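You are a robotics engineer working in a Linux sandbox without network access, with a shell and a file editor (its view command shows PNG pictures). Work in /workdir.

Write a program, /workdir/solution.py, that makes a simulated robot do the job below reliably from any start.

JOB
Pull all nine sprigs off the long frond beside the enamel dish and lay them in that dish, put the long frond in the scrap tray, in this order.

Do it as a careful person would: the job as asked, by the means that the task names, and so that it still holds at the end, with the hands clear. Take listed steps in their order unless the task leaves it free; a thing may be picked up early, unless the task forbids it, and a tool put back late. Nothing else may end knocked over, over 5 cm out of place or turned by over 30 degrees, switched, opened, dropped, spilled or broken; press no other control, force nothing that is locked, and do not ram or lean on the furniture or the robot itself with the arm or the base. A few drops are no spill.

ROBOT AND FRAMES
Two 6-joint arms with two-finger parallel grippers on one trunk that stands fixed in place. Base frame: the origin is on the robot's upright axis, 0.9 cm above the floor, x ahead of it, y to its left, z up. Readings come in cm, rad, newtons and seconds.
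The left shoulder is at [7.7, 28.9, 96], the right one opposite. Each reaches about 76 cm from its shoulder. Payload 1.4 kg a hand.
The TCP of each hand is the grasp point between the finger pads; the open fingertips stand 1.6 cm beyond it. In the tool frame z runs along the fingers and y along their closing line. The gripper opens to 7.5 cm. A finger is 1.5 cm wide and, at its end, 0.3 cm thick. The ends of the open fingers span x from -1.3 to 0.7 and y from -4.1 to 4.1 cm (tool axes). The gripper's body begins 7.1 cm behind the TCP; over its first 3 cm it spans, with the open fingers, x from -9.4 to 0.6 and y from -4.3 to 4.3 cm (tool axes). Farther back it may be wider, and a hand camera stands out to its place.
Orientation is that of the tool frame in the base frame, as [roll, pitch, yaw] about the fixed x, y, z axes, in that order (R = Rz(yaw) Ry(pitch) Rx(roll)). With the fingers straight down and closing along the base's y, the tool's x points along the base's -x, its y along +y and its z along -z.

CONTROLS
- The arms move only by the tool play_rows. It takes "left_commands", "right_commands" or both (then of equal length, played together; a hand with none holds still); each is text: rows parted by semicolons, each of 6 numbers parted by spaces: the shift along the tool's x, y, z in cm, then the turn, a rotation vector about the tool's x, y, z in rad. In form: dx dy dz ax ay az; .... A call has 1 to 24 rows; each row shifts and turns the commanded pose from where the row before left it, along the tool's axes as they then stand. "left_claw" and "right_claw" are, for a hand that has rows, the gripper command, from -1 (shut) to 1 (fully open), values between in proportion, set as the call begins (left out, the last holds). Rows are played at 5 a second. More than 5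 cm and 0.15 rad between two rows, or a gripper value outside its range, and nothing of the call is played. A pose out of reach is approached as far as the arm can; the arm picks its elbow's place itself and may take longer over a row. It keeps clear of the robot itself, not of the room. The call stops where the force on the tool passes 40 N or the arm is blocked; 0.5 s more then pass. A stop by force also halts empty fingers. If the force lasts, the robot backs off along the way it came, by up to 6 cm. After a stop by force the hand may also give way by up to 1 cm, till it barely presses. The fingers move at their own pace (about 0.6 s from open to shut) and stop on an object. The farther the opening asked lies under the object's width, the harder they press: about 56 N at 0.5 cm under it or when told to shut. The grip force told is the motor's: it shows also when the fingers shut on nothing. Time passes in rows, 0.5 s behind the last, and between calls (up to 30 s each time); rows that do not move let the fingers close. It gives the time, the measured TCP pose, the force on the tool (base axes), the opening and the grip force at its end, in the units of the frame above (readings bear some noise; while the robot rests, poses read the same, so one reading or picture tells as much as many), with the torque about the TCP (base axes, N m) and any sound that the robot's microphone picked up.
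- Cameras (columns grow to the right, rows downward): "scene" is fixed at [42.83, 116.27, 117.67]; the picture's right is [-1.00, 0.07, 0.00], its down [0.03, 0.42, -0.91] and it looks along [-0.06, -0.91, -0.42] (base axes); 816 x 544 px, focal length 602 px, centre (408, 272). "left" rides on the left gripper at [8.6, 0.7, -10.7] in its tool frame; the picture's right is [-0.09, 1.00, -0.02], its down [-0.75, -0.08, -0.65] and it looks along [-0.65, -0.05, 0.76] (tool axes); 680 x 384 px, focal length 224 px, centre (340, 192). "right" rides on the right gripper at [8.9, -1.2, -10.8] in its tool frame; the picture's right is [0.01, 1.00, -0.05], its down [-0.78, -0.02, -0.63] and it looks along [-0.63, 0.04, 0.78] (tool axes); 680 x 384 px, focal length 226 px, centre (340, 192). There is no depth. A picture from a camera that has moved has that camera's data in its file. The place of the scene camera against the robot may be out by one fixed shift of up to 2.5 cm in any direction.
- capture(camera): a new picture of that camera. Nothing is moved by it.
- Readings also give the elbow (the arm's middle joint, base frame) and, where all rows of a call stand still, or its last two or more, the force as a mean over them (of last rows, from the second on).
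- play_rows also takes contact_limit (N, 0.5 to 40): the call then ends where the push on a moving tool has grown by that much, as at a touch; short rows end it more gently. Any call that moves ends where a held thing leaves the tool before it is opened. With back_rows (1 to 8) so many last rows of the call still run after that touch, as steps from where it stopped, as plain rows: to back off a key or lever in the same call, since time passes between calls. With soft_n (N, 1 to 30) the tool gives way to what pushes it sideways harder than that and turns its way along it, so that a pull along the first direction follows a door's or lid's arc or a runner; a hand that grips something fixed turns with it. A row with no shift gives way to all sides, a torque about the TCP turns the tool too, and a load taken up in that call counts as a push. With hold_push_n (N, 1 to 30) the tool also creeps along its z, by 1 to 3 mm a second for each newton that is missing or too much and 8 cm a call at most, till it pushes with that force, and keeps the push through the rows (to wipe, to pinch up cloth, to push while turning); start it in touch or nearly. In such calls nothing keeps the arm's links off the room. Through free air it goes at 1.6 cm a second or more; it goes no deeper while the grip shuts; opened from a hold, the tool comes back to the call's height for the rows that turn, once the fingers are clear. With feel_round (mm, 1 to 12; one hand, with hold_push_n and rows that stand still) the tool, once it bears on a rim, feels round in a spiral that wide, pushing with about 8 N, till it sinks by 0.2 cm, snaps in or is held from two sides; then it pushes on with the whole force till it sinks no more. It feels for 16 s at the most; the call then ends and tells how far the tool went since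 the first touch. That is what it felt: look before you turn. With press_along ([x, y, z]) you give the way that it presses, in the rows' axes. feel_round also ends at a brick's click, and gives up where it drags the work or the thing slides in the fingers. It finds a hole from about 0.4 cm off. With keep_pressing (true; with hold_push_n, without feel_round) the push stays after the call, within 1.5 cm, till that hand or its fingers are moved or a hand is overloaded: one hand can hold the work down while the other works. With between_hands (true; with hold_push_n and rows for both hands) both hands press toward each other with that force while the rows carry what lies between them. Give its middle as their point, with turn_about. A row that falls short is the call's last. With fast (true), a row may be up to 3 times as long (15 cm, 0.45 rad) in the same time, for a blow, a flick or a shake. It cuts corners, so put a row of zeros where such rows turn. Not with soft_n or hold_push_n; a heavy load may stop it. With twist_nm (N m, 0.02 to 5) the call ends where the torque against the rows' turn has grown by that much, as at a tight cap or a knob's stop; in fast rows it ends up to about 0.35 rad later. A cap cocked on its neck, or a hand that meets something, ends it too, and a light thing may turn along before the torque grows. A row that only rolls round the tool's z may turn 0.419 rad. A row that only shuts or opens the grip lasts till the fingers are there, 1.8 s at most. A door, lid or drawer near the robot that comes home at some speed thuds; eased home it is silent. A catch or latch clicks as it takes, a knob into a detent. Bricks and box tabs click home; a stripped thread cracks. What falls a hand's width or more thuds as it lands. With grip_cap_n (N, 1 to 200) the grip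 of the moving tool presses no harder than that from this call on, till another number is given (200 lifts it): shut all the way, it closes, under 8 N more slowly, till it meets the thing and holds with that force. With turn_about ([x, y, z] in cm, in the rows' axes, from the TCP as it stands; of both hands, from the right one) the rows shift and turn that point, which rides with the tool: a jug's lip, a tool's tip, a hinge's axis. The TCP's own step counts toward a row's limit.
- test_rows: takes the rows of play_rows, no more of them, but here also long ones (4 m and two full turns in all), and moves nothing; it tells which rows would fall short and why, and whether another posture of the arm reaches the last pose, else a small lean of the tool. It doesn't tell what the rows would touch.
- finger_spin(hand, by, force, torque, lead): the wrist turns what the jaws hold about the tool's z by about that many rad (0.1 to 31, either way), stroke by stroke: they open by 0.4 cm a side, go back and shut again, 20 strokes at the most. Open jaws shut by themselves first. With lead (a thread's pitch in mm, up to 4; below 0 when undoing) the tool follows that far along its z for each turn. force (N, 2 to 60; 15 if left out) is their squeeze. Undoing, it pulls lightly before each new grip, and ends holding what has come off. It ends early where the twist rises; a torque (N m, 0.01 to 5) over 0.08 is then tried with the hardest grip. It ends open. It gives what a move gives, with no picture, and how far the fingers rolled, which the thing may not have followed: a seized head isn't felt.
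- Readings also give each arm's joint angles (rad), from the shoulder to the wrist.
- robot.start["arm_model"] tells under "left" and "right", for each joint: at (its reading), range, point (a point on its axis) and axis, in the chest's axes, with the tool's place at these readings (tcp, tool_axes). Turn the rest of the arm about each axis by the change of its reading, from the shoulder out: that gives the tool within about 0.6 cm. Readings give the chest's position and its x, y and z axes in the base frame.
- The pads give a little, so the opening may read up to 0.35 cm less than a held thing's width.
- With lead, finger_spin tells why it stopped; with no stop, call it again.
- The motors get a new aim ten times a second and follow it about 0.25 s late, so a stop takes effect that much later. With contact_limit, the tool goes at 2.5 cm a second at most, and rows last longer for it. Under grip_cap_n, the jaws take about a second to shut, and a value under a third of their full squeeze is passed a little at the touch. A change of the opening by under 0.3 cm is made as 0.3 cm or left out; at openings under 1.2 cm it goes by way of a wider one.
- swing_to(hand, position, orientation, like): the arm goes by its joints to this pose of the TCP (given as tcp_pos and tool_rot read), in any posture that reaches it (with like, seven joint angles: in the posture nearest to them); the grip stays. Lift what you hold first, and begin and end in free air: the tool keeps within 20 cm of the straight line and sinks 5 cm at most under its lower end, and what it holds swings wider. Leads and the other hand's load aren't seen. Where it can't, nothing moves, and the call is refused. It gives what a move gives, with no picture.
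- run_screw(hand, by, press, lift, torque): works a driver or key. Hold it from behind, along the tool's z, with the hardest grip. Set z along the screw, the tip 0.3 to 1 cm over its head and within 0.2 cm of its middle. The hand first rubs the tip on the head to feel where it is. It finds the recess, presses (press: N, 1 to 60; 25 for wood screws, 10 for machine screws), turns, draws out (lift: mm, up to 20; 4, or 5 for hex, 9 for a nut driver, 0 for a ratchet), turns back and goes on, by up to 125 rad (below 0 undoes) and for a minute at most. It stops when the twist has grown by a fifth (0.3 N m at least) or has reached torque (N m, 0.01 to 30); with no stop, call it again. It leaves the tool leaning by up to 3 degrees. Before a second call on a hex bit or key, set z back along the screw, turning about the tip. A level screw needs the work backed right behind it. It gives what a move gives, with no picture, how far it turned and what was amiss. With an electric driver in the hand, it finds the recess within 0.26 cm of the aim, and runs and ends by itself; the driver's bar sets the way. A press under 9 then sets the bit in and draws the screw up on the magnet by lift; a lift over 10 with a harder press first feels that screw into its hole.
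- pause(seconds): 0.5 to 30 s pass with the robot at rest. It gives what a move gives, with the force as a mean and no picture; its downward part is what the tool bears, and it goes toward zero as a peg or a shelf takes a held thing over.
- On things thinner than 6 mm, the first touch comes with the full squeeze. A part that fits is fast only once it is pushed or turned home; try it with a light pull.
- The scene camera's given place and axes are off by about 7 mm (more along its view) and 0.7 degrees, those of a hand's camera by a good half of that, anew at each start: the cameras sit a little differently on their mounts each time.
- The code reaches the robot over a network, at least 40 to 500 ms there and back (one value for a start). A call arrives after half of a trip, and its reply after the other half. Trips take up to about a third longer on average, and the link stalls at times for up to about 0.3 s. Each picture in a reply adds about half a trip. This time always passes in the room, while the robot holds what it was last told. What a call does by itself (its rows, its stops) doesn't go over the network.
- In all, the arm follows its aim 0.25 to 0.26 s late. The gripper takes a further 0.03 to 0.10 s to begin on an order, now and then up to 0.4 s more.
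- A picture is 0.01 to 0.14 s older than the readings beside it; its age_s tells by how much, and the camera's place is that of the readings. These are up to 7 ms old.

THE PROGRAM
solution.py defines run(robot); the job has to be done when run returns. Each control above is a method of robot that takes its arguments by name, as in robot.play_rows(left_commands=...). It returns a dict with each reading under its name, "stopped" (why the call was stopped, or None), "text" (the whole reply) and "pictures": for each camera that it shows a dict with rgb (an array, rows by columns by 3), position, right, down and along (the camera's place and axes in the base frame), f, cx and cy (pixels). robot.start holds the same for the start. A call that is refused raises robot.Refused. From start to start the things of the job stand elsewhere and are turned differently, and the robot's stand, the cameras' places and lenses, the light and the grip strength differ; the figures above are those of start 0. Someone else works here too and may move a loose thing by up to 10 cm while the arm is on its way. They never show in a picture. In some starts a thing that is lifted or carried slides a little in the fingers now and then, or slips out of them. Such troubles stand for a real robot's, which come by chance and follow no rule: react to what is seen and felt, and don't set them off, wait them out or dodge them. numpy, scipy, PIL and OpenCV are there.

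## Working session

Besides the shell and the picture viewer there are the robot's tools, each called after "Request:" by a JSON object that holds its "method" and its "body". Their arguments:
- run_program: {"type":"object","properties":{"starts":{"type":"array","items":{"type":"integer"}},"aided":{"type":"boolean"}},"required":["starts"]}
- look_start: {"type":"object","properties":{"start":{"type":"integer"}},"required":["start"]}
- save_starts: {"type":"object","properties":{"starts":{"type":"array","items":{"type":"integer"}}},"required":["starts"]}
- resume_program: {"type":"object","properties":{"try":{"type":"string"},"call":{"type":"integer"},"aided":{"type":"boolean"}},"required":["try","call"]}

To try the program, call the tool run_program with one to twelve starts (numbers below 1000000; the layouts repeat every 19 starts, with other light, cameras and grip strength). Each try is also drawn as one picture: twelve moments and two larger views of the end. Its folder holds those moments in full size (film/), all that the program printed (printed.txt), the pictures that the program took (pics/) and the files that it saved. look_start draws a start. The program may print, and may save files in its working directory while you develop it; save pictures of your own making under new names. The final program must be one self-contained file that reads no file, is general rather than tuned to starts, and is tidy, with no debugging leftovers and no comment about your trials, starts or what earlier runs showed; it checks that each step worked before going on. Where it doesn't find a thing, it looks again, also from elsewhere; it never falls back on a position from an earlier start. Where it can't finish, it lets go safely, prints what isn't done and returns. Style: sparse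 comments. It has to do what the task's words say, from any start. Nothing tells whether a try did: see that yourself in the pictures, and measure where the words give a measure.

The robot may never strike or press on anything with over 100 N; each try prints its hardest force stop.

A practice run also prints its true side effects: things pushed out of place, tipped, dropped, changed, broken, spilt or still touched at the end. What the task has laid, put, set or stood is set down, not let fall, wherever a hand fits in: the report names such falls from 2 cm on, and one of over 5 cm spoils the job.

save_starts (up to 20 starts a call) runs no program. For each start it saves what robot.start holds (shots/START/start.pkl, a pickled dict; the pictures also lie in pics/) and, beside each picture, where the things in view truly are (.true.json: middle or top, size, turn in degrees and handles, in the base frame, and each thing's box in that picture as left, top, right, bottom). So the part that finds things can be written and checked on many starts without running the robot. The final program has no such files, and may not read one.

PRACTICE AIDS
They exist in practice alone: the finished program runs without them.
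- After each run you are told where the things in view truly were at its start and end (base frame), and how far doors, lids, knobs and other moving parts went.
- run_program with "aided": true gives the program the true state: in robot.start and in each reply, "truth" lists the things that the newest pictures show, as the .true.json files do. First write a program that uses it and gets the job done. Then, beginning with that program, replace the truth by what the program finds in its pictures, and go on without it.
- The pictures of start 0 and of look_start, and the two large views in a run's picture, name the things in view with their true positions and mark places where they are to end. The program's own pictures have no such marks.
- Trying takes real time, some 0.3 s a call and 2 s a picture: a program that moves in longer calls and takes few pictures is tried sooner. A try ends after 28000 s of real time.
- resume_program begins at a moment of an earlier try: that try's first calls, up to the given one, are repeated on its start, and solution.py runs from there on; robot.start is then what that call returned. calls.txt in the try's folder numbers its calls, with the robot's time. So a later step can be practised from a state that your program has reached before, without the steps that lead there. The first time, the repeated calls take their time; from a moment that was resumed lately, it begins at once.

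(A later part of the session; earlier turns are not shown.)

```bash
cd /workdir && cat parts/p1*.py parts/p2*.py
```

```text
"""Pull the sprigs off the frond, lay them in the enamel dish, put the stem in the scrap tray.

The right hand learns the frond's shape from several pictures and holds it by its butt just
over the dish. The left hand lines up on one sprig after another by its own camera, pulls it
off and lays it down; then it takes the bare stem over. Lengths are in cm, angles in rad.
"""
import contextlib
import itertools

import cv2
import numpy as np
from scipy import ndimage
from scipy.optimize import least_squares
from scipy.spatial.transform import Rotation

UP = np.array([0.0, 0.0, 1.0])
FINGERS_DOWN = np.diag([-1.0, 1.0, -1.0])
FULL_OPENING = 7.5
# Places in the tool frame.
FINGERTIP, FINGER_POINT = np.array([0.0, 0.0, 1.6]), np.array([0.7, 0.0, 1.6])
PAD, CAMERA, MOTOR = np.array([-0.4, 0.0, -0.2]), np.array([8.8, 0.0, -10.8]), np.array([-10.0, 0.0, -16.0])


class Setback(Exception):
    """A step did not work out."""


# ---------------------------------------------------------------- geometry

def unit(v):
    v = np.asarray(v, float)
    return v / (np.linalg.norm(v, axis=-1, keepdims=True) + 1e-12)


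def dot(a, b):
    return (a * b).sum(-1)


def wrap(angle):
    return (angle + np.pi) % (2 * np.pi) - np.pi


def heading(angle):
    return np.array([np.cos(angle), np.sin(angle), 0.0])


def rot(vector):
    return cv2.Rodrigues(np.array(vector, float))[0]


def rotvec(matrix):
    return Rotation.from_matrix(matrix).as_rotvec()


def lifted(xy, z=0.0):
    xy = np.asarray(xy, float)
    return np.concatenate([xy, np.full(xy.shape[:-1] + (1,), z)], -1)


def convex(xy):
    return cv2.convexHull(np.float32(xy))[:, 0].astype(float)


def plane_grid(x_range, y_range, per_cm, z=0.0):
    x, y = np.meshgrid(np.arange(*x_range, 1 / per_cm), np.arange(*y_range, 1 / per_cm))
    return np.dstack([x, y, np.full_like(x, z)])


def blur(image, sigma):
    return cv2.GaussianBlur(np.float32(image), (0, 0), sigma)


def disc(radius):
    return cv2.getStructuringElement(cv2.MORPH_ELLIPSE, (2 * int(round(radius)) + 1,) * 2)


def softened(residuals, scale):
    return residuals / np.sqrt(1 + (residuals / scale) ** 2)


class Pose:
    def __init__(self, p=(0.0, 0.0, 0.0), R=np.eye(3)):
        self.p, self.R = np.array(p, float), np.array(R, float)

    @staticmethod
    def level(p, yaw):
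        return Pose(p, rot(yaw * UP))

    def __call__(self, points):
        return np.asarray(points, float) @ self.R.T + self.p

    def __matmul__(self, other):
        return Pose(self(other.p), self.R @ other.R)

    @property
    def inverse(self):
        return Pose(-self.p @ self.R, self.R.T)

    @property
    def yaw(self):
        return np.arctan2(self.R[1, 0], self.R[0, 0])

    def shifted(self, by):
        return Pose(self.p + by, self.R)

    def turned(self, vector, about):
        turn = rot(vector)
        return Pose(about + turn @ (self.p - about), turn @ self.R)


def hand_at(spot, yaw, lean=0.0, side_lean=0.0, part=FINGERTIP):
    """Tool pose with a part of the hand at a spot and the camera looking toward yaw."""
    R = rot(yaw * UP) @ rot([side_lean, 0, 0]) @ rot([0, -lean, 0]) @ FINGERS_DOWN
    return Pose(spot - R @ part, R)


def squared(tool):
    """The tool rolled about its pads so that both fingers are at one height."""
    across = tool.R[:, 1]
    return tool.turned(np.cross(across, unit(across * [1, 1, 0])), tool(PAD))


def finger_points(tool, opening):
    return tool(FINGER_POINT + np.outer([-0.5, 0.5], [0, opening, 0]))


def hovering(tool, z):
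    return tool.shifted((z - tool(FINGER_POINT)[2]) * UP)


def hand_yaw(tool):
    return np.arctan2(-tool.R[1, 0] - tool.R[0, 1], tool.R[1, 1] - tool.R[0, 0])


def hand_path(start, goal, step, turn):
    """Poses along a straight line; the hand turns by way of facing ahead, as its wrist needs."""
    yaws = hand_yaw(start), hand_yaw(goal)
    first, last = (rot(-yaw * UP) @ pose.R for yaw, pose in zip(yaws, (start, goal)))
    tilt = rotvec(first.T @ last)
    angle = np.linalg.norm(first @ tilt + (yaws[1] - yaws[0]) * UP)
    count = int(np.ceil(max(np.linalg.norm(goal.p - start.p) / step, angle / turn, 1)))
    return [Pose(start.p + part * (goal.p - start.p), rot(yaw * UP) @ first @ rot(part * tilt))
            for part, yaw in zip(np.linspace(0, 1, count + 1), np.linspace(*yaws, count + 1))]


class HandShape:
    """Boxes in the tool frame round the fingers, body, wrist and camera."""

    BEHIND_FINGERS = slice(2, None)

    def __init__(self, opening):
        half = opening / 2
        boxes = np.array([
            [-3.0, 0.7, half + 0.9, -1.2, 1.0], [-6.0, 0.7, min(half + 2.0, 4.8), -4.0, -1.2],
            [-8.5, 0.7, min(half + 3.0, 4.8), -7.1, -4.0], [-9.5, 0.7, 4.6, -10.2, -7.1],
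            [-8.0, -0.8, 3.6, -15.0, -10.2], [-10.0, 1.2, 5.6, -28.0, -15.0],
            [7.0, 10.6, 2.6, -12.6, -9.0], [0.0, 7.0, 1.2, -12.5, -10.0]])
        self.low = np.c_[boxes[:, 0], -boxes[:, 2], boxes[:, 3]]
        self.high = np.c_[boxes[:, 1], boxes[:, 2], boxes[:, 4]]
        parts = np.array(list(itertools.product((0, 0.5, 1), repeat=3)))
        self.points = (self.low[:, None] + parts * (self.high - self.low)[:, None]).reshape(-1, 3)

    def distance(self, tool, points, boxes=slice(None)):
        local = tool.inverse(points)[:, None]
        outside = np.maximum(self.low[boxes] - local, local - self.high[boxes])
        inside = np.minimum(outside.max(-1), 0)
        return (np.linalg.norm(np.maximum(outside, 0), axis=-1) + inside).min()


class Chain:
    """Closed-form inverse kinematics of one arm."""

    LEAST_ELBOW = 0.70

    def __init__(self, start, side):
        model = start["arm_model"][side]
        chest = Pose(start["chest position"], np.array(start["chest axes"]).T)
        limits = np.array(model["range"], float)
        free = limits[:, 1] > limits[:, 0]
        self.low, self.high = limits[free].T.copy()
        self.low[2] = self.LEAST_ELBOW
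        points = chest(model["point"])[free]
        axes = (np.array(model["axis"], float) @ chest.R.T)[free]
        tool = chest @ Pose(model["tcp"], np.array(model["tool_axes"]).T)
        wrist = points[5] + axes[5] * dot(points[4] - points[5], axes[5])
        self.base = np.r_[points[0, :2], points[1, 2]]
        self.offset = np.linalg.norm(points[1] - self.base)
        self.links = np.linalg.norm(np.diff(np.vstack([points[1:4], wrist]), axis=0), axis=1)
        self.wrist = tool.inverse(wrist)
        _, _, pitch, _, sway = self.wrist_frame(tool.p, tool.R)
        self.signs = np.sign(dot(axes, np.array([UP, pitch, pitch, pitch, sway, -tool.R[:, 2]])))
        self.zero = 0.0
        self.zero = np.array(model["at"], float)[free] - self.joints(tool.p, tool.R)

    def wrist_frame(self, p, R):
        wrist = p + R @ self.wrist - self.base
        radial = unit(wrist * [1, 1, 0])
        pitch = np.cross(UP, radial)
        link = unit(R[..., 2] - pitch * dot(R[..., 2], pitch)[..., None])
        return wrist, radial, pitch, link, np.cross(link, pitch)

    def joints(self, p, R):
        wrist, radial, pitch, link, sway = self.wrist_frame(p, R)
        upper, fore, last = self.links
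        end = wrist - last * link
        out, up = dot(end, radial) - self.offset, end[..., 2]
        cosine = (out ** 2 + up ** 2 - upper ** 2 - fore ** 2) / (2 * upper * fore)
        elbow = np.arccos(np.clip(cosine, -1, 1)) - np.maximum(cosine - 1, 0)
        shoulder = np.arctan2(out, up) - np.arctan2(fore * np.sin(elbow), upper + fore * np.cos(elbow))
        return self.zero + self.signs * np.stack([
            np.arctan2(radial[..., 1], radial[..., 0]), shoulder, elbow,
            np.pi - np.arctan2(dot(link, radial), -link[..., 2]) - shoulder - elbow,
            np.arcsin(np.clip(dot(R[..., 2], pitch), -1, 1)),
            np.arctan2(-dot(sway, R[..., 1]), -dot(sway, R[..., 0]))], -1)

    def slack(self, p, R):
        """Angle left to the nearest joint limit or to the robot's chest; below zero the pose is out of reach."""
        q, camera, motor = self.joints(p, R), p + R @ CAMERA - self.base, p + R @ MOTOR - self.base
        off_chest = np.minimum(np.maximum(camera[..., 0] - 12, camera[..., 2] + 8.5), motor[..., 0] - 12) / 12
        return np.minimum(np.minimum(q - self.low, self.high - q).min(-1), off_chest)

    def drawn_in(self, pose):
        """The pose itself, or the nearest one toward the shoulder that is within reach."""
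        spots = pose.p + np.outer(np.arange(0, 16, 0.2), unit((self.base - pose.p) * [1, 1, 0]))
        return Pose(spots[(self.slack(spots, pose.R) > 0).argmax()], pose.R)

    def wrist_motor(self, p, R):
        """The end of the motor that sticks out from the wrist, away from the robot."""
        wrist, _, _, _, sway = self.wrist_frame(p, R)
        return self.base + wrist + 10 * sway

    def wrist_axes(self, tool):
        _, _, pitch, _, sway = self.wrist_frame(tool.p, tool.R)
        return np.array([pitch, sway, tool.R[:, 2]])


# ---------------------------------------------------------------- robot

MOST_ROWS = 24
MOST_PUSH = 8
SLACK_GRIP, SPRIG_GRIP, SURE_GRIP = 0.35, 0.65, 1.25
FIRST_STEM_GRIP, STEM_GRIP, UNCAPPED = 7, 45, 200
NARROWEST_SPRIG = 2.8


def stated_camera(picture):
    axes = np.array([picture[name] for name in ("right", "down", "along")], float).T
    return Pose(picture["position"], Rotation.from_matrix(axes).as_matrix())


class View:
    """One picture with its camera, and colour measures balanced on the grey gripper."""

    def __init__(self, picture, camera, tool, opening, wrist_axes):
        self.picture, self.camera, self.tool = picture, camera, tool
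        self.opening, self.wrist_axes = opening, wrist_axes
        self.f = float(picture["f"])
        self.centre = np.array([picture["cx"], picture["cy"]], float) - 0.5
        self.rgb = np.asarray(picture["rgb"])  #dbg
        logs = np.log(blur(picture["rgb"], 0.6) + 8)
        self.light = logs @ np.float32([0.4, 0.4, 0.2])
        body = plane_grid((-8.6, -7.4), (-2.5, 2.5), 4, 0.3).reshape(-1, 3)
        finger = plane_grid((-5.5, -3), (0.7, 1.5), 5, 0.6).reshape(-1, 3) + [0, opening / 2, 0]
        gripper = np.vstack([body, finger, finger * [1, -1, 1]])[None, :, ::-1]
        grey = np.nanmedian(self.sample(logs, tool(gripper))[0], 0)
        logs -= grey
        self.green = logs @ np.float32([-0.75, 1, -0.25])
        self.blue = logs @ np.float32([-0.6, -0.4, 1])
        self.leaf = np.clip((self.green - 0.08) / 0.26, 0, 1)
        ridge = cv2.morphologyEx(blur(self.green, 0.8), cv2.MORPH_TOPHAT, disc(9))
        self.stalk = np.clip((ridge - 0.04) / 0.08, 0, 1) * (cv2.dilate(self.green, disc(2)) < 0.29)
        self.clutter = np.zeros(self.leaf.shape, bool)
        dull = (np.abs(blur(self.green, 1)) < 0.12) & (np.abs(blur(self.blue, 1)) < 0.13)
        self.light -= grey.mean()
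        dull &= self.light < 0.45
        self.near_hand = self.hand_outline()
        self.hidden = cv2.morphologyEx(np.uint8(dull), cv2.MORPH_OPEN, disc(1)) & self.near_hand

    def hand_outline(self):
        mask = np.zeros(self.light.shape, np.uint8)
        half = self.opening / 2
        parts = [list(itertools.product((-9.5, 1.0), (-6, 6), (-11.5, -6.6)))]
        for side in (-1, 1):
            ends = itertools.product((-1.6, 1.1), (side * (half - 0.5), side * (half + 0.9)), (2.1,))
            roots = itertools.product((-9.5, 1.1), (side * (half - 0.5), side * (half + 4)), (-7.1,))
            parts.append(list(ends) + list(roots))
        for corners in parts:
            cv2.fillConvexPoly(mask, np.int32(convex(self.pixels(self.tool(corners)))), 1)
        return mask

    def count_as_hand(self, points, radius):
        for (column, row), depth in zip(self.pixels(points), self.camera.inverse(points)[:, 2]):
            if depth > 2:
                cv2.circle(self.near_hand, (int(column), int(row)), int(self.f * radius / depth), 1, cv2.FILLED)

    def pixels(self, points):
        local = self.camera.inverse(points)
        return self.centre + self.f * local[..., :2] / np.maximum(local[..., 2:], 0.05)

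    def rays(self, pixels):
        return unit(lifted((pixels - self.centre) / self.f, 1.0) @ self.camera.R.T)

    def sample(self, image, points):
        """The image at a grid of points in the room; nan outside the picture."""
        return cv2.remap(np.float32(image), np.float32(self.pixels(points)), None,
                         cv2.INTER_LINEAR, borderValue=(np.nan,) * 4)

    def unhidden(self, image, margin=1):
        return np.where(cv2.dilate(self.hidden, disc(margin)) > 0, np.nan, image)

    def uncluttered(self, image, margin=1):
        return np.where(self.clutter, np.nan, self.unhidden(image, margin))


class Arm:
    """Moves one arm in poses that allow for the measured skew of its wrist."""

    def __init__(self, robot, side):
        self.robot, self.side, self.other = robot, side, None
        self.chain = Chain(robot.start, side)
        self.skew = np.zeros(3)
        self.camera_shift = np.zeros(3)
        self.opening, self.last_full = FULL_OPENING, None
        self.pops = self.brushes = 0
        self.read(robot.start)
        self.command = self.reading
        self.mount = self.reading.inverse @ stated_camera(robot.start["pictures"][side])

    def read(self, reply):
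        angles = reply[self.side + "_tool_rot"]
        self.reading = Pose(reply[self.side + "_tcp_pos"], Rotation.from_euler("xyz", angles).as_matrix())
        if not self.empty:
            self.last_full = self.pose
        self.opening = float(reply[self.side + "_gripper_width"])
        self.squeeze = float(reply[self.side + "_gripper_force"])
        self.force = np.array(reply[self.side + "_contact_force"], float)
        self.pops += sum(line.count("pop") for line in reply["text"].splitlines() if line.startswith("heard:"))

    def skewed(self, pose, way=1):
        return pose.turned(way * self.skew @ self.chain.wrist_axes(pose), pose.p)

    @property
    def pose(self):
        return self.skewed(self.reading)

    @property
    def empty(self):
        return self.opening < 0.1

    @property
    def pushing(self):
        return np.linalg.norm(self.force) > MOST_PUSH

    @property
    def aim(self):
        return self.skewed(self.command)

    def slack(self, pose):
        pose = self.skewed(pose, -1)
        return float(self.chain.slack(pose.p, pose.R))

    def bearing(self, spot):
        return np.arctan2(spot[1] - self.chain.base[1], spot[0] - self.chain.base[0])

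    def play(self, rows, **options):
        text = "; ".join(" ".join(f"{value:.5f}" for value in row) for row in rows)
        reply = self.robot.play_rows(**{self.side + "_commands": text}, **options)
        self.read(reply)
        self.other.read(reply)
        for row in rows:
            self.command = self.command @ Pose(row[:3], rot(row[3:]))
        if "out of reach" in reply["text"] and not self.pushing:
            note("     SHORT", [line for line in reply["text"].splitlines() if "out of reach" in line][0][55:])  #dbg
            self.command = self.reading
        brushed = "leant on" in reply["text"]
        self.brushes += brushed
        if reply["stopped"]:
            note("     SHORT", reply["stopped"])  #dbg
            self.command, self.other.command = self.reading, self.other.reading
            raise Setback(reply["stopped"])
        if brushed:
            raise Setback(f"the {self.side} arm brushed against something")

    def move(self, pose, speed=16.0, via=()):
        path = [self.command]
        for goal in (*via, pose):
            for waypoint in hand_path(path[-1], self.skewed(goal, -1), speed / 5, min(0.13, 0.012 * speed))[1:]:
                path += hand_path(path[-1], self.chain.drawn_in(waypoint), 4.5, 0.145)[1:]
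        rows = [np.r_[(b.p - a.p) @ a.R, rotvec(a.R.T @ b.R)] for a, b in itertools.pairwise(path)]
        for first in range(0, len(rows), MOST_ROWS):
            self.play(rows[first:first + MOST_ROWS])
        if np.linalg.norm(self.reading.p - self.command.p) > 1.4: note("     SHORT", self.side, self.reading.p - self.command.p, self.slack(pose))  #dbg

    def shift(self, by, speed=6.0):
        self.move(self.aim.shifted(by), speed)

    def settle(self, pose, speed=6.0, within=0.12, tries=3):
        """Go to a pose and work off the lag that the joints' friction leaves."""
        if np.linalg.norm(pose.p - self.pose.p) > 1.5:
            self.move(pose.shifted(0.25 * UP * (pose.p[2] > self.pose.p[2] - 1)), speed)
        for attempt in range(tries):
            miss = pose.p - self.pose.p
            turn = np.linalg.norm(rotvec(self.aim.R.T @ pose.R))
            if self.pushing or (np.abs(miss).max() < within and turn < 0.015):
                break
            lead = np.clip(self.aim.p + miss * (0.8 if attempt > 1 else 1) - pose.p, -2, 2)
            self.move(pose.shifted(lead), speed)
        if self.pushing:
            self.move(Pose(self.pose.p + unit(self.force), self.aim.R), speed)
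            raise Setback(f"the {self.side} hand met something")

    def touch_down(self, deepest):
        """Sink in small steps till the hand stops following, then take the push off."""
        held_up = 0
        while self.command.p[2] > deepest - 1.2 and held_up < 2 and not self.pushing:
            before = self.reading.p[2]
            self.shift(-0.25 * UP)
            stuck = before - self.reading.p[2] < 0.07 and self.reading.p[2] - self.command.p[2] > 0.3
            held_up = held_up + 1 if stuck else 0
        self.shift((self.reading.p[2] - self.command.p[2] - 0.15) * UP)
        note("   touched", held_up == 2, self.reading.p[2] - deepest)  #dbg

    def park(self, height):
        pose = hand_at(lifted(self.chain.base[:2] * [1, 1.3] + [28, 0], height), 0)
        if np.linalg.norm(pose.p - self.pose.p) > 3:
            self.move(pose)

    def claw(self, width):
        return {self.side + "_claw": float(np.clip(2 * width / FULL_OPENING - 1, -1, 1))}

    def open(self, width):
        width = min(width, FULL_OPENING)
        for _ in range(3):
            if abs(self.opening - width) > 0.3:
                self.feel(**self.claw(width))

    def grip(self, force):
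        """Shut the jaws with that force; gives the opening once they have come to rest."""
        self.play([np.zeros(6)] * 4, grip_cap_n=force, **self.claw(0))
        for _ in range(3):
            before = self.opening
            self.play([np.zeros(6)] * 2)
            if abs(self.opening - before) < 0.12:
                break
        return self.opening

    def feel(self, **order):
        """The jaws' force after a row at rest. Jaws that sink into something soft may report having lost it."""
        with contextlib.suppress(Setback):
            self.play([np.zeros(6)], **order)
        return self.squeeze

    def pinch(self, force, widest=FULL_OPENING):
        """Close on a sprig by the smallest steps till it pushes back; a capped grip would overshoot and crush it."""
        width = self.opening
        for _ in range(18):
            if self.opening < NARROWEST_SPRIG:
                break
            if self.opening < widest:
                self.squeeze = np.median([self.feel() for _ in range(5)])
                if self.squeeze > force:
                    return True
            width = min(self.opening - 0.2, width - 0.015)
            self.feel(grip_cap_n=UNCAPPED, **self.claw(width))
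        return False

    def take_sprig(self, width):
        """Pinch a sprig of about that width. A loose hold is taken anew with the steps shifted."""
        pops = self.pops
        self.open(width + 0.72)
        held = self.pinch(SPRIG_GRIP, width - 0.28)
        if held and self.pops == pops and self.squeeze < SURE_GRIP:
            self.open(self.opening + 0.22 + 0.21 * self.squeeze)
            held = self.pinch(SPRIG_GRIP, self.opening - 0.43)
        return held

    def look(self):
        return self.view(self.robot.capture(camera=self.side)["pictures"][self.side])

    def calibrate(self, views):
        """Put the camera's mount right by the fingertips; gives the views anew."""
        shift = fingertip_shift(views)
        if shift is None or np.abs(self.camera_shift + shift).max() > 2:
            raise Setback(f"the {self.side} fingertips weren't made out")
        self.camera_shift = self.camera_shift + shift
        note("   camera shift", self.side, self.camera_shift)  #dbg
        return [self.view(view.picture) for view in views]

    def view(self, picture):
        self.reading = stated_camera(picture) @ self.mount.inverse
        tool = self.pose
        camera = tool @ self.mount.shifted(self.camera_shift)
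        return View(picture, camera, tool, self.opening, self.chain.wrist_axes(tool))

    def viewpoint(self, spot, yaw, height, ahead=0.35):
        """A reachable pose whose camera, that high over a spot, sees it that far off the tool's z."""
        bearing = self.bearing(spot)
        yaw = bearing + np.clip(wrap(yaw - bearing), -1.8, 1.8)
        for lean in np.arange(-0.15, 1.0, 0.05):
            R = rot(lean * heading(bearing - np.pi / 2)) @ rot(yaw * UP) @ FINGERS_DOWN
            ray = R @ [-np.sin(ahead), 0, np.cos(ahead)]
            pose = Pose(spot + ray * height / ray[2] - R @ CAMERA, R)
            if self.slack(pose) > 0.06:
                return pose
        return None

    def look_at(self, spot, yaw, height, ahead=0.35):
        pose = self.viewpoint(np.asarray(spot, float), yaw, height, ahead)
        if pose is not None:
            self.move(pose)
        return self.look()
```

```bash
cd /workdir && cat parts/p5*.py
```

```text
# ---------------------------------------------------------------- planning

# Heights over the bench: of a held frond, and of fingertips that cross the dish's rim or stay inside it.
CARRY_HEIGHT, CROSSING_HEIGHT, HOVER_HEIGHT = 4.6, 4.3, 3.5
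FINGER_THICKNESS, RELEASE, APPROACH_HEIGHT = 0.55, 1.6, 3.6


class Grasp:
    """A tool pose in the frame of the thing that it takes."""

    def __init__(self, tool, width, opening, cost):
        self.tool, self.width, self.opening, self.cost = tool, width, opening, cost
        self.tips = tool(FINGERTIP)

    def resembles(self, other):
        turn = np.abs(self.tool.R[:, 0] - other.tool.R[:, 0]).max()
        return turn < 0.12 and np.linalg.norm(self.tips - other.tips) < 2


def edge_grasps(points, outward, others, leans, side_leans, backs):
    """Ways to pinch a sprig where both pads meet its outline squarely, with the fingers clear of other points.

    backs are the distances by which the hand may keep short of the sprig's widest place. A hand that
    faces outward reaches deeper, since the sprig would tip out under the fingers' sloping edges.
    """
    edge, along = polygon_points(convex(points[:, :2])), np.arange(-4, 4, 0.1)
    ways, costs = [], []
    for yaw in np.radians(np.arange(-180, 180, 5)):
        frame = Pose.level(points.mean(0) * [1, 1, 0], yaw)
        own, outline, near = map(frame.inverse, (points, edge, others))
        cuts = np.abs(outline[:, 0] - along[:, None]) < 0.3
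        chords = np.where(cuts, outline[:, 1], -9).max(1) - np.where(cuts, outline[:, 1], 9).min(1)
        sides, width = (own[:, 1].min(), own[:, 1].max()), np.ptp(own[:, 1])
        heights = [own[np.abs(own[:, 1] - side) < 0.3, 2].mean() for side in sides]
        widest = along[chords > chords.max() - 0.15]
        spot = np.array([widest.mean(), np.mean(sides), np.mean(heights)])
        ways.append((frame @ Pose(spot), near - lifted(spot[:2]), width, heights[1] - heights[0], np.ptp(widest)))
        taper = np.abs(outline[outline[:, 0] > spot[0] + 2.5, 1:2] - sides).min(initial=0.25)
        costs.append(8 * (width - chords.max()) + 0.3 * width - 5 * taper)
    costs = ndimage.uniform_filter1d(costs, 5, mode="wrap")
    grasps, good_ways = [], np.flatnonzero(costs < costs.min() + 2.5)
    for i, lean, side_lean, back in itertools.product(good_ways, leans, side_leans, backs):
        frame, near, width, step, flank = ways[i]
        ahead, aside, up = (near + [back, 0, 0]).T
        front = 1.25 + np.maximum(0.4 * up, 0.1 + 1.3 * lean) + 0.6 * np.maximum(-aside * side_lean, 0)
        abreast = (-ahead < 1.25 + min(0.4, 1.6 * lean) * up) & (ahead < front)
        beside = np.abs(aside[abreast]).min(initial=9) - width / 2
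        gap = min((FULL_OPENING - width) / 2, 0.6 * (beside - FINGER_THICKNESS), 1.2)
        if gap > 0.45:
            uneven = abs(step - width * side_lean)
            deeper = (0.45 + uneven / 3) * (frame.R[:, 0] @ outward > 0)
            tool = hand_at(frame([-back, 0, -deeper]), frame.yaw, lean, side_lean, PAD)
            awkward = lean + 4 * lean ** 3 + 15 * side_lean ** 2 + 8 * (back / max(flank, 1)) ** 2 + 1.5 * uneven ** 2
            grasps.append(Grasp(tool, width, width + 2 * gap, costs[i] + 4 * (1.2 - gap) ** 2 + awkward))
    least = min((grasp.cost for grasp in grasps), default=0)
    return [Grasp(grasp.tool, grasp.width, grasp.opening, 1.5 * (grasp.cost - least)) for grasp in grasps]


def stem_grasp(along, yaw, lean, side_lean, below, cost):
    """A grasp across the stem whose lowest finger corner comes that far below the stem."""
    tool = hand_at([along, 0, STEM_RADIUS], yaw, lean, side_lean)
    lowest = tool([[x, 0, FINGERTIP[2]] for x in (-1.3, 0.7)])[:, 2].min()
    down = unit(np.cross([1, 0, 0], tool.R[:, 1]))
    return Grasp(tool.shifted(-(lowest + below) * down / down[2]), 2 * STEM_RADIUS, 2.4, cost)


def butt_grasps():
    """Holds on a lying frond that keep the hand and its camera as far from the sprigs as they can."""
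    return [stem_grasp(along, -np.pi, lean, side_lean, 0, lean + 2 * abs(side_lean) + 20 * side_lean ** 2 + 0.3 * along)
            for along in (2.1, 3.0) for lean in np.arange(-0.55, 0.61, 0.05)
            for side_lean in np.arange(-0.28, 0.29, 0.04)]


def air_grasps(places, leans):
    return [stem_grasp(along, -np.pi, lean, side_lean, 0.8, 0.3 * i + 0.5 * j + 2 * abs(side_lean))
            for i, along in enumerate(places) for j, lean in enumerate(leans) for side_lean in (0, 0.2, 0.4)]


def middle_grasps():
    return [stem_grasp(STEM_LENGTH / 2 + off, yaw, lean, side_lean, 0, 0.2 * abs(off) - lean + 3 * abs(side_lean))
            for off, yaw, lean, side_lean
            in itertools.product((0, -4, 4, 8), (0, -np.pi), (0, 0.15, 0.3), (0, -0.13, 0.13, -0.26, 0.26))]


def upright(hold):
    """A hold about the stem's middle, with the hand facing along x and not leaning aside."""
    R = rot(np.pi * (hold.R[1, 1] < 0) * UP) @ rot([-np.arctan(hold.R[2, 1] / hold.R[1, 1]), 0, 0])
    return Pose(-R @ STEM_MIDDLE, R) @ hold


def backdrop(tool, z):
    """Spots at a height that the camera sees behind what the hand comes down on."""
    spots = tool(PAD) + plane_grid((-2, 2.1), (-2, 2.1), 0.5).reshape(-1, 3)
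    rays = spots - (tool(CAMERA) + np.outer([0, APPROACH_HEIGHT], UP))[:, None]
    return (spots + rays * (z - spots[:, 2:]) / np.minimum(rays[..., 2:], -1)).reshape(-1, 3)


def carry_height(hold):
    """Height for a held frond at which the hand's body, too, stays well off the bench."""
    return max(CARRY_HEIGHT, 2.5 - hold(HandShape(0).points)[:, 2].min())


class Site:
    """The dish and the tray on a free strip of bench, which has tall things along its far side."""

    def __init__(self):
        self.dish, self.tray = Dish(), Tray()
        self.strip = self.near_end = None

    def is_clear(self, tool, opening):
        shape = HandShape(opening)
        along, aside, up = self.strip.inverse(tool(shape.points)).T
        behind = (along > -25) & (aside < -np.interp(up, (4, 9), (14, 11))) & (up < 16)
        rims = np.vstack([vessel.pose(vessel.edge) for vessel in (self.dish, self.tray)])
        return up.min() > 0.3 and not behind.any() and shape.distance(tool, rims) > 0.4

    def wrist_room(self, arm, p, R):
        """How far the wrist's motor keeps from the tall things, with a wider berth once it has brushed one."""
        _, aside, up = self.strip.inverse(arm.chain.wrist_motor(p, R)).T
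        return np.maximum(aside + 10.5, up - 19) - min(arm.brushes, 3)

    def plan_meeting(self, holder, in_hand, seat, grasps, outline, pull):
        """Where one arm should hold the frond for the other: (cost, frond's pose, grasp), or None.

        A sprig, which is to go by pull, comes over a free part of the dish if it can; the stem over bare bench.
        """
        hold, now, dish, taker = in_hand.inverse, holder.pose @ in_hand, self.dish, holder.other
        corners = lifted(convex(outline[:, :2]))
        for_sprig = pull is not None
        local = plane_grid((-39, 2), (-9, 12.1), 1 / 1.5, carry_height(hold)).reshape(-1, 3)
        exposure = np.interp(dish.edge_distance(local), (-5, 0, 4, 25), (0, 5, 5.5, 9) if for_sprig else (3, 1.2, 0, 0))

        def stations(grasp):
            return [grasp.tool, squared(grasp.tool).shifted(pull)] if for_sprig else [grasp.tool]

        def crowding(grasp):
            holding, taking = HandShape(2 * STEM_RADIUS), HandShape(grasp.opening)
            apart = min(min(taking.distance(tool, seat(holding.points)), holding.distance(seat, tool(taking.points)))
                        for tool in stations(grasp) + [grasp.tool.shifted(up * UP) for up in (4, 7)])
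            over = min(taking.distance(tool, outline[::4], taking.BEHIND_FINGERS) for tool in stations(grasp))
            tight = 1.5 * max(3 - apart, 0) ** 2 + max(2.5 - over, 0) ** 2 + 10 * max(1.3 - min(apart, over), 0)
            return grasp.cost + tight if min(apart, over) > 0.4 else np.inf

        best = (np.inf, None, None)
        for least, grasp in sorted(((crowding(grasp), grasp) for grasp in grasps), key=lambda item: item[0]):
            hands = [(tool, grasp.opening) for tool in stations(grasp)] + [(hold, 1.0)]
            shut = [(tool, grasp.width - 0.5) for tool in stations(grasp)]
            fingers = np.vstack([finger_points(tool, opening) for tool, opening in shut + hands])
            behind = backdrop(grasp.tool, SPRIG_HEIGHT - CARRY_HEIGHT)
            options = []
            for yaw in self.strip.yaw + np.radians(np.arange(-54, 55, 6)) if least < best[0] else ():
                R = rot(yaw * UP)
                butts = dish.pose(local) - R @ (grasp.tips * [1, 1, 0])
                tips = dish.pose.inverse(butts[:, None] + fingers @ R.T)
                at_rim = np.abs(dish.edge_distance(tips)) < 2.2
                at_rim[:, -1] |= dish.edge_distance(tips[:, -1]) < 0
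                rise = np.where(at_rim, CROSSING_HEIGHT - tips[..., 2], 0).max(1, initial=0)
                butts += np.outer(rise, UP)
                slack = np.minimum(holder.chain.slack(butts + R @ hold.p, R @ hold.R),
                                   taker.chain.slack(butts + R @ grasp.tool.p, R @ grasp.tool.R))
                berth = self.wrist_room(holder, butts + R @ hold.p, R @ hold.R)
                farthest = self.strip.inverse(butts[:, None] + corners @ R.T)[..., 1].min(1)
                astray, brink = (self.strip.inverse(butts + R @ spot)[:, 1] for spot in (STEM_ENDS[1] / 3, grasp.tips))
                hand, end = (dish.pose.inverse(butts + R @ spot) for spot in (grasp.tips, STEM_ENDS[1]))
                end_unclear = 0.7 * np.maximum(3 - dish.room(end), 0) + (dish.edge_distance(end) < 1)
                clutter = np.clip(1.5 - dish.room(dish.pose.inverse(butts[:, None] + behind @ R.T)) / 2, 0, 1).mean(1)
                cost = (least + exposure + 1.5 * rise + np.maximum(4 - dish.room(hand), 0) + 12 * clutter
                        + (2 * np.maximum(brink - 5.5, 0) if for_sprig else end_unclear)
                        + 0.03 * astray ** 2 + 1.5 * np.maximum(astray - 8, 0) + 10 * np.maximum(-berth, 0)
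                        + 8 * np.maximum(0.3 - slack, 0) + 0.02 * np.linalg.norm(butts - now.p, axis=1)
                        + np.where((slack > 0.12) & (farthest > -13), 0, np.inf))
                options += [(cost[i], Pose(butts[i], R)) for i in np.argsort(cost)[:8] if cost[i] < best[0]]
            for cost, pose in sorted(options, key=lambda option: option[0]):
                if all(self.is_clear(pose @ tool, opening) for tool, opening in hands):
                    best = (cost, pose, grasp)
                    break
        return best if best[1] else None

    def plan_laying(self, arm, grasp, hull):
        """Tool pose in the dish's frame for a held sprig: on free floor, filling the dish from its far end."""
        dish, centre, edge = self.dish, lifted(hull.mean(0)), polygon_points(hull, 1.0)
        hold = squared(grasp.tool).shifted(-centre)
        leaves = np.vstack([edge, (edge[::3] + centre) / 2]) - centre
        fingers = np.vstack([finger_points(hold, grasp.width + more) for more in (0, RELEASE)])
        spots = plane_grid((-10.2, 10.3), (-6, 6.1), 1 / 0.6).reshape(-1, 3)
        outward = heading(arm.bearing(dish.pose.p) - dish.pose.yaw - np.pi / 2)
        options = []
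        for yaw in np.radians(np.arange(0, 360, 10)):
            points, tips = (spots[:, None] + part @ rot(yaw * UP).T for part in (leaves, fingers))
            inside = (dish.edge_distance(points).max(1) < -1.8) & (dish.edge_distance(tips).max(1) < -1.5)
            overlap = np.clip(1 - dish.room(points) / 0.5, 0, 1).mean(1)
            treading = np.clip(1.4 - dish.room(tips).min(1) / 0.6, 0, 1)
            packing = -spots[:, 0] - 0.5 * points[..., 0].min(1) - 0.25 * np.abs(spots[:, 1])
            for tilt in (0, 0.1, 0.2):
                R = rot(tilt * outward) @ rot(yaw * UP)
                height = np.maximum(np.minimum(6 * overlap, 1.5) - (leaves @ R[2]).min(),
                                    1.2 * treading - (fingers @ R[2]).min())
                places = spots + R @ hold.p + np.outer(dish.floor + height, UP)
                slack = arm.chain.slack(dish.pose(places), dish.pose.R @ R @ hold.R)
                cost = packing + 120 * overlap + 6 * treading + 12 * tilt + np.where(inside & (slack > 0.1), 0, np.inf)
                options += [(cost[i], Pose(places[i], R @ hold.R))
                            for i in np.argsort(cost)[:20] if cost[i] < np.inf]
        tools = (tool for _, tool in sorted(options, key=lambda option: option[0]))
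        return next((tool for tool in tools if self.is_clear(dish.pose @ tool, grasp.width + 1)), None)

    def plan_rest(self, arm, hold, spots):
        """Pose for a held frond over the strip: behind some spots, or as far back as can be reached."""
        along = self.strip.inverse(spots)[:, 0].min()
        for back, yaw in itertools.product(range(26, -24, -2), (0, -0.15, -0.3, -0.45)):
            pose = self.strip @ Pose.level([along - back, 1, carry_height(hold)], yaw) @ Pose([-14, 0, 0])
            if arm.slack(pose @ hold) > 0.08:
                return pose
        raise Setback("the frond can't be drawn back from the dish")

    def plan_scrapping(self, arm, hold):
        """Tool pose in the tray's frame that lays a stem, held in that way, along the tray's middle."""
        # From a hand that leans aside, the stem slides down the lower finger.
        for roll in sorted(np.arange(-0.7, 0.71, 0.1), key=lambda roll: abs(abs(roll) - 0.3)):
            tool = Pose((self.tray.floor + STEM_RADIUS) * UP, rot([roll, 0, 0])) @ upright(hold)
            tool = tool.shifted(max(self.tray.floor + 0.3 - tool(FINGERTIP)[2], 0) * UP)
            if arm.slack(self.tray.pose @ tool) > 0.12 and self.is_clear(self.tray.pose @ tool, 1.0):
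                return tool
        return None

    def resting_pose(self, pose):
        """How a bare stem comes to lie there on the bench, the dish and the tray."""
        along = np.linspace(-STEM_LENGTH / 2, STEM_LENGTH / 2, 67)
        middle = Pose.level(lifted(pose(STEM_MIDDLE)[:2], self.strip.p[2]), pose.yaw)
        support = np.zeros(len(along))
        for vessel, filling in ((self.dish, 1.5), (self.tray, 0)):
            distance = vessel.edge_distance((vessel.pose.inverse @ middle)(np.outer(along, [1, 0, 0])))
            support += np.where(distance < -0.7, vessel.floor + filling, vessel.height * (distance < 0))
        height, slope = min(((support - slope * along).max(), slope) for slope in np.linspace(-0.25, 0.25, 51))
        return middle @ Pose(height * UP, rot([0, -slope, 0])) @ Pose([-STEM_LENGTH / 2, 0, 0])

    def stray_leaves(self, view, centre, radius):
        """Leaves of a single sprig that lies near a spot, outside the dish or on its rim; or None."""
        per_cm = 5
        grid = centre + plane_grid(*[(-radius - 10, radius + 10)] * 2, per_cm, SPRIG_HEIGHT / 2)
        along, aside, _ = np.moveaxis(self.strip.inverse(grid), -1, 0)
        leafy = np.nan_to_num(view.sample(view.unhidden(view.leaf), grid)) > 0.55
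        leafy &= along > self.near_end + 4
        outside = np.float32(leafy & (self.dish.edge_distance(self.dish.pose.inverse(grid)) > 0)) / per_cm ** 2
        close, wide = (cv2.filter2D(outside, -1, disc(reach * per_cm)) for reach in (3, 10))
        likely = (close > 1) & (wide < 60) & (np.linalg.norm(grid - centre, axis=-1) < radius)
        likely &= (-11.5 < aside) & (aside < 20) & (unit(view.camera.p - grid)[..., 2] > 0.5)
        note("   strays?", close.max(), wide.max(), likely.any())  #dbg
        if not likely.any():
            return None
        spot, points = grid[likely][blur(outside, 1.5 * per_cm)[likely].argmax()], grid[leafy]
        for reach in (3, 3.3, 3.6):
            leaves = points[np.linalg.norm(points - spot, axis=1) < reach]
            spot = leaves.mean(0)
        return leaves
```

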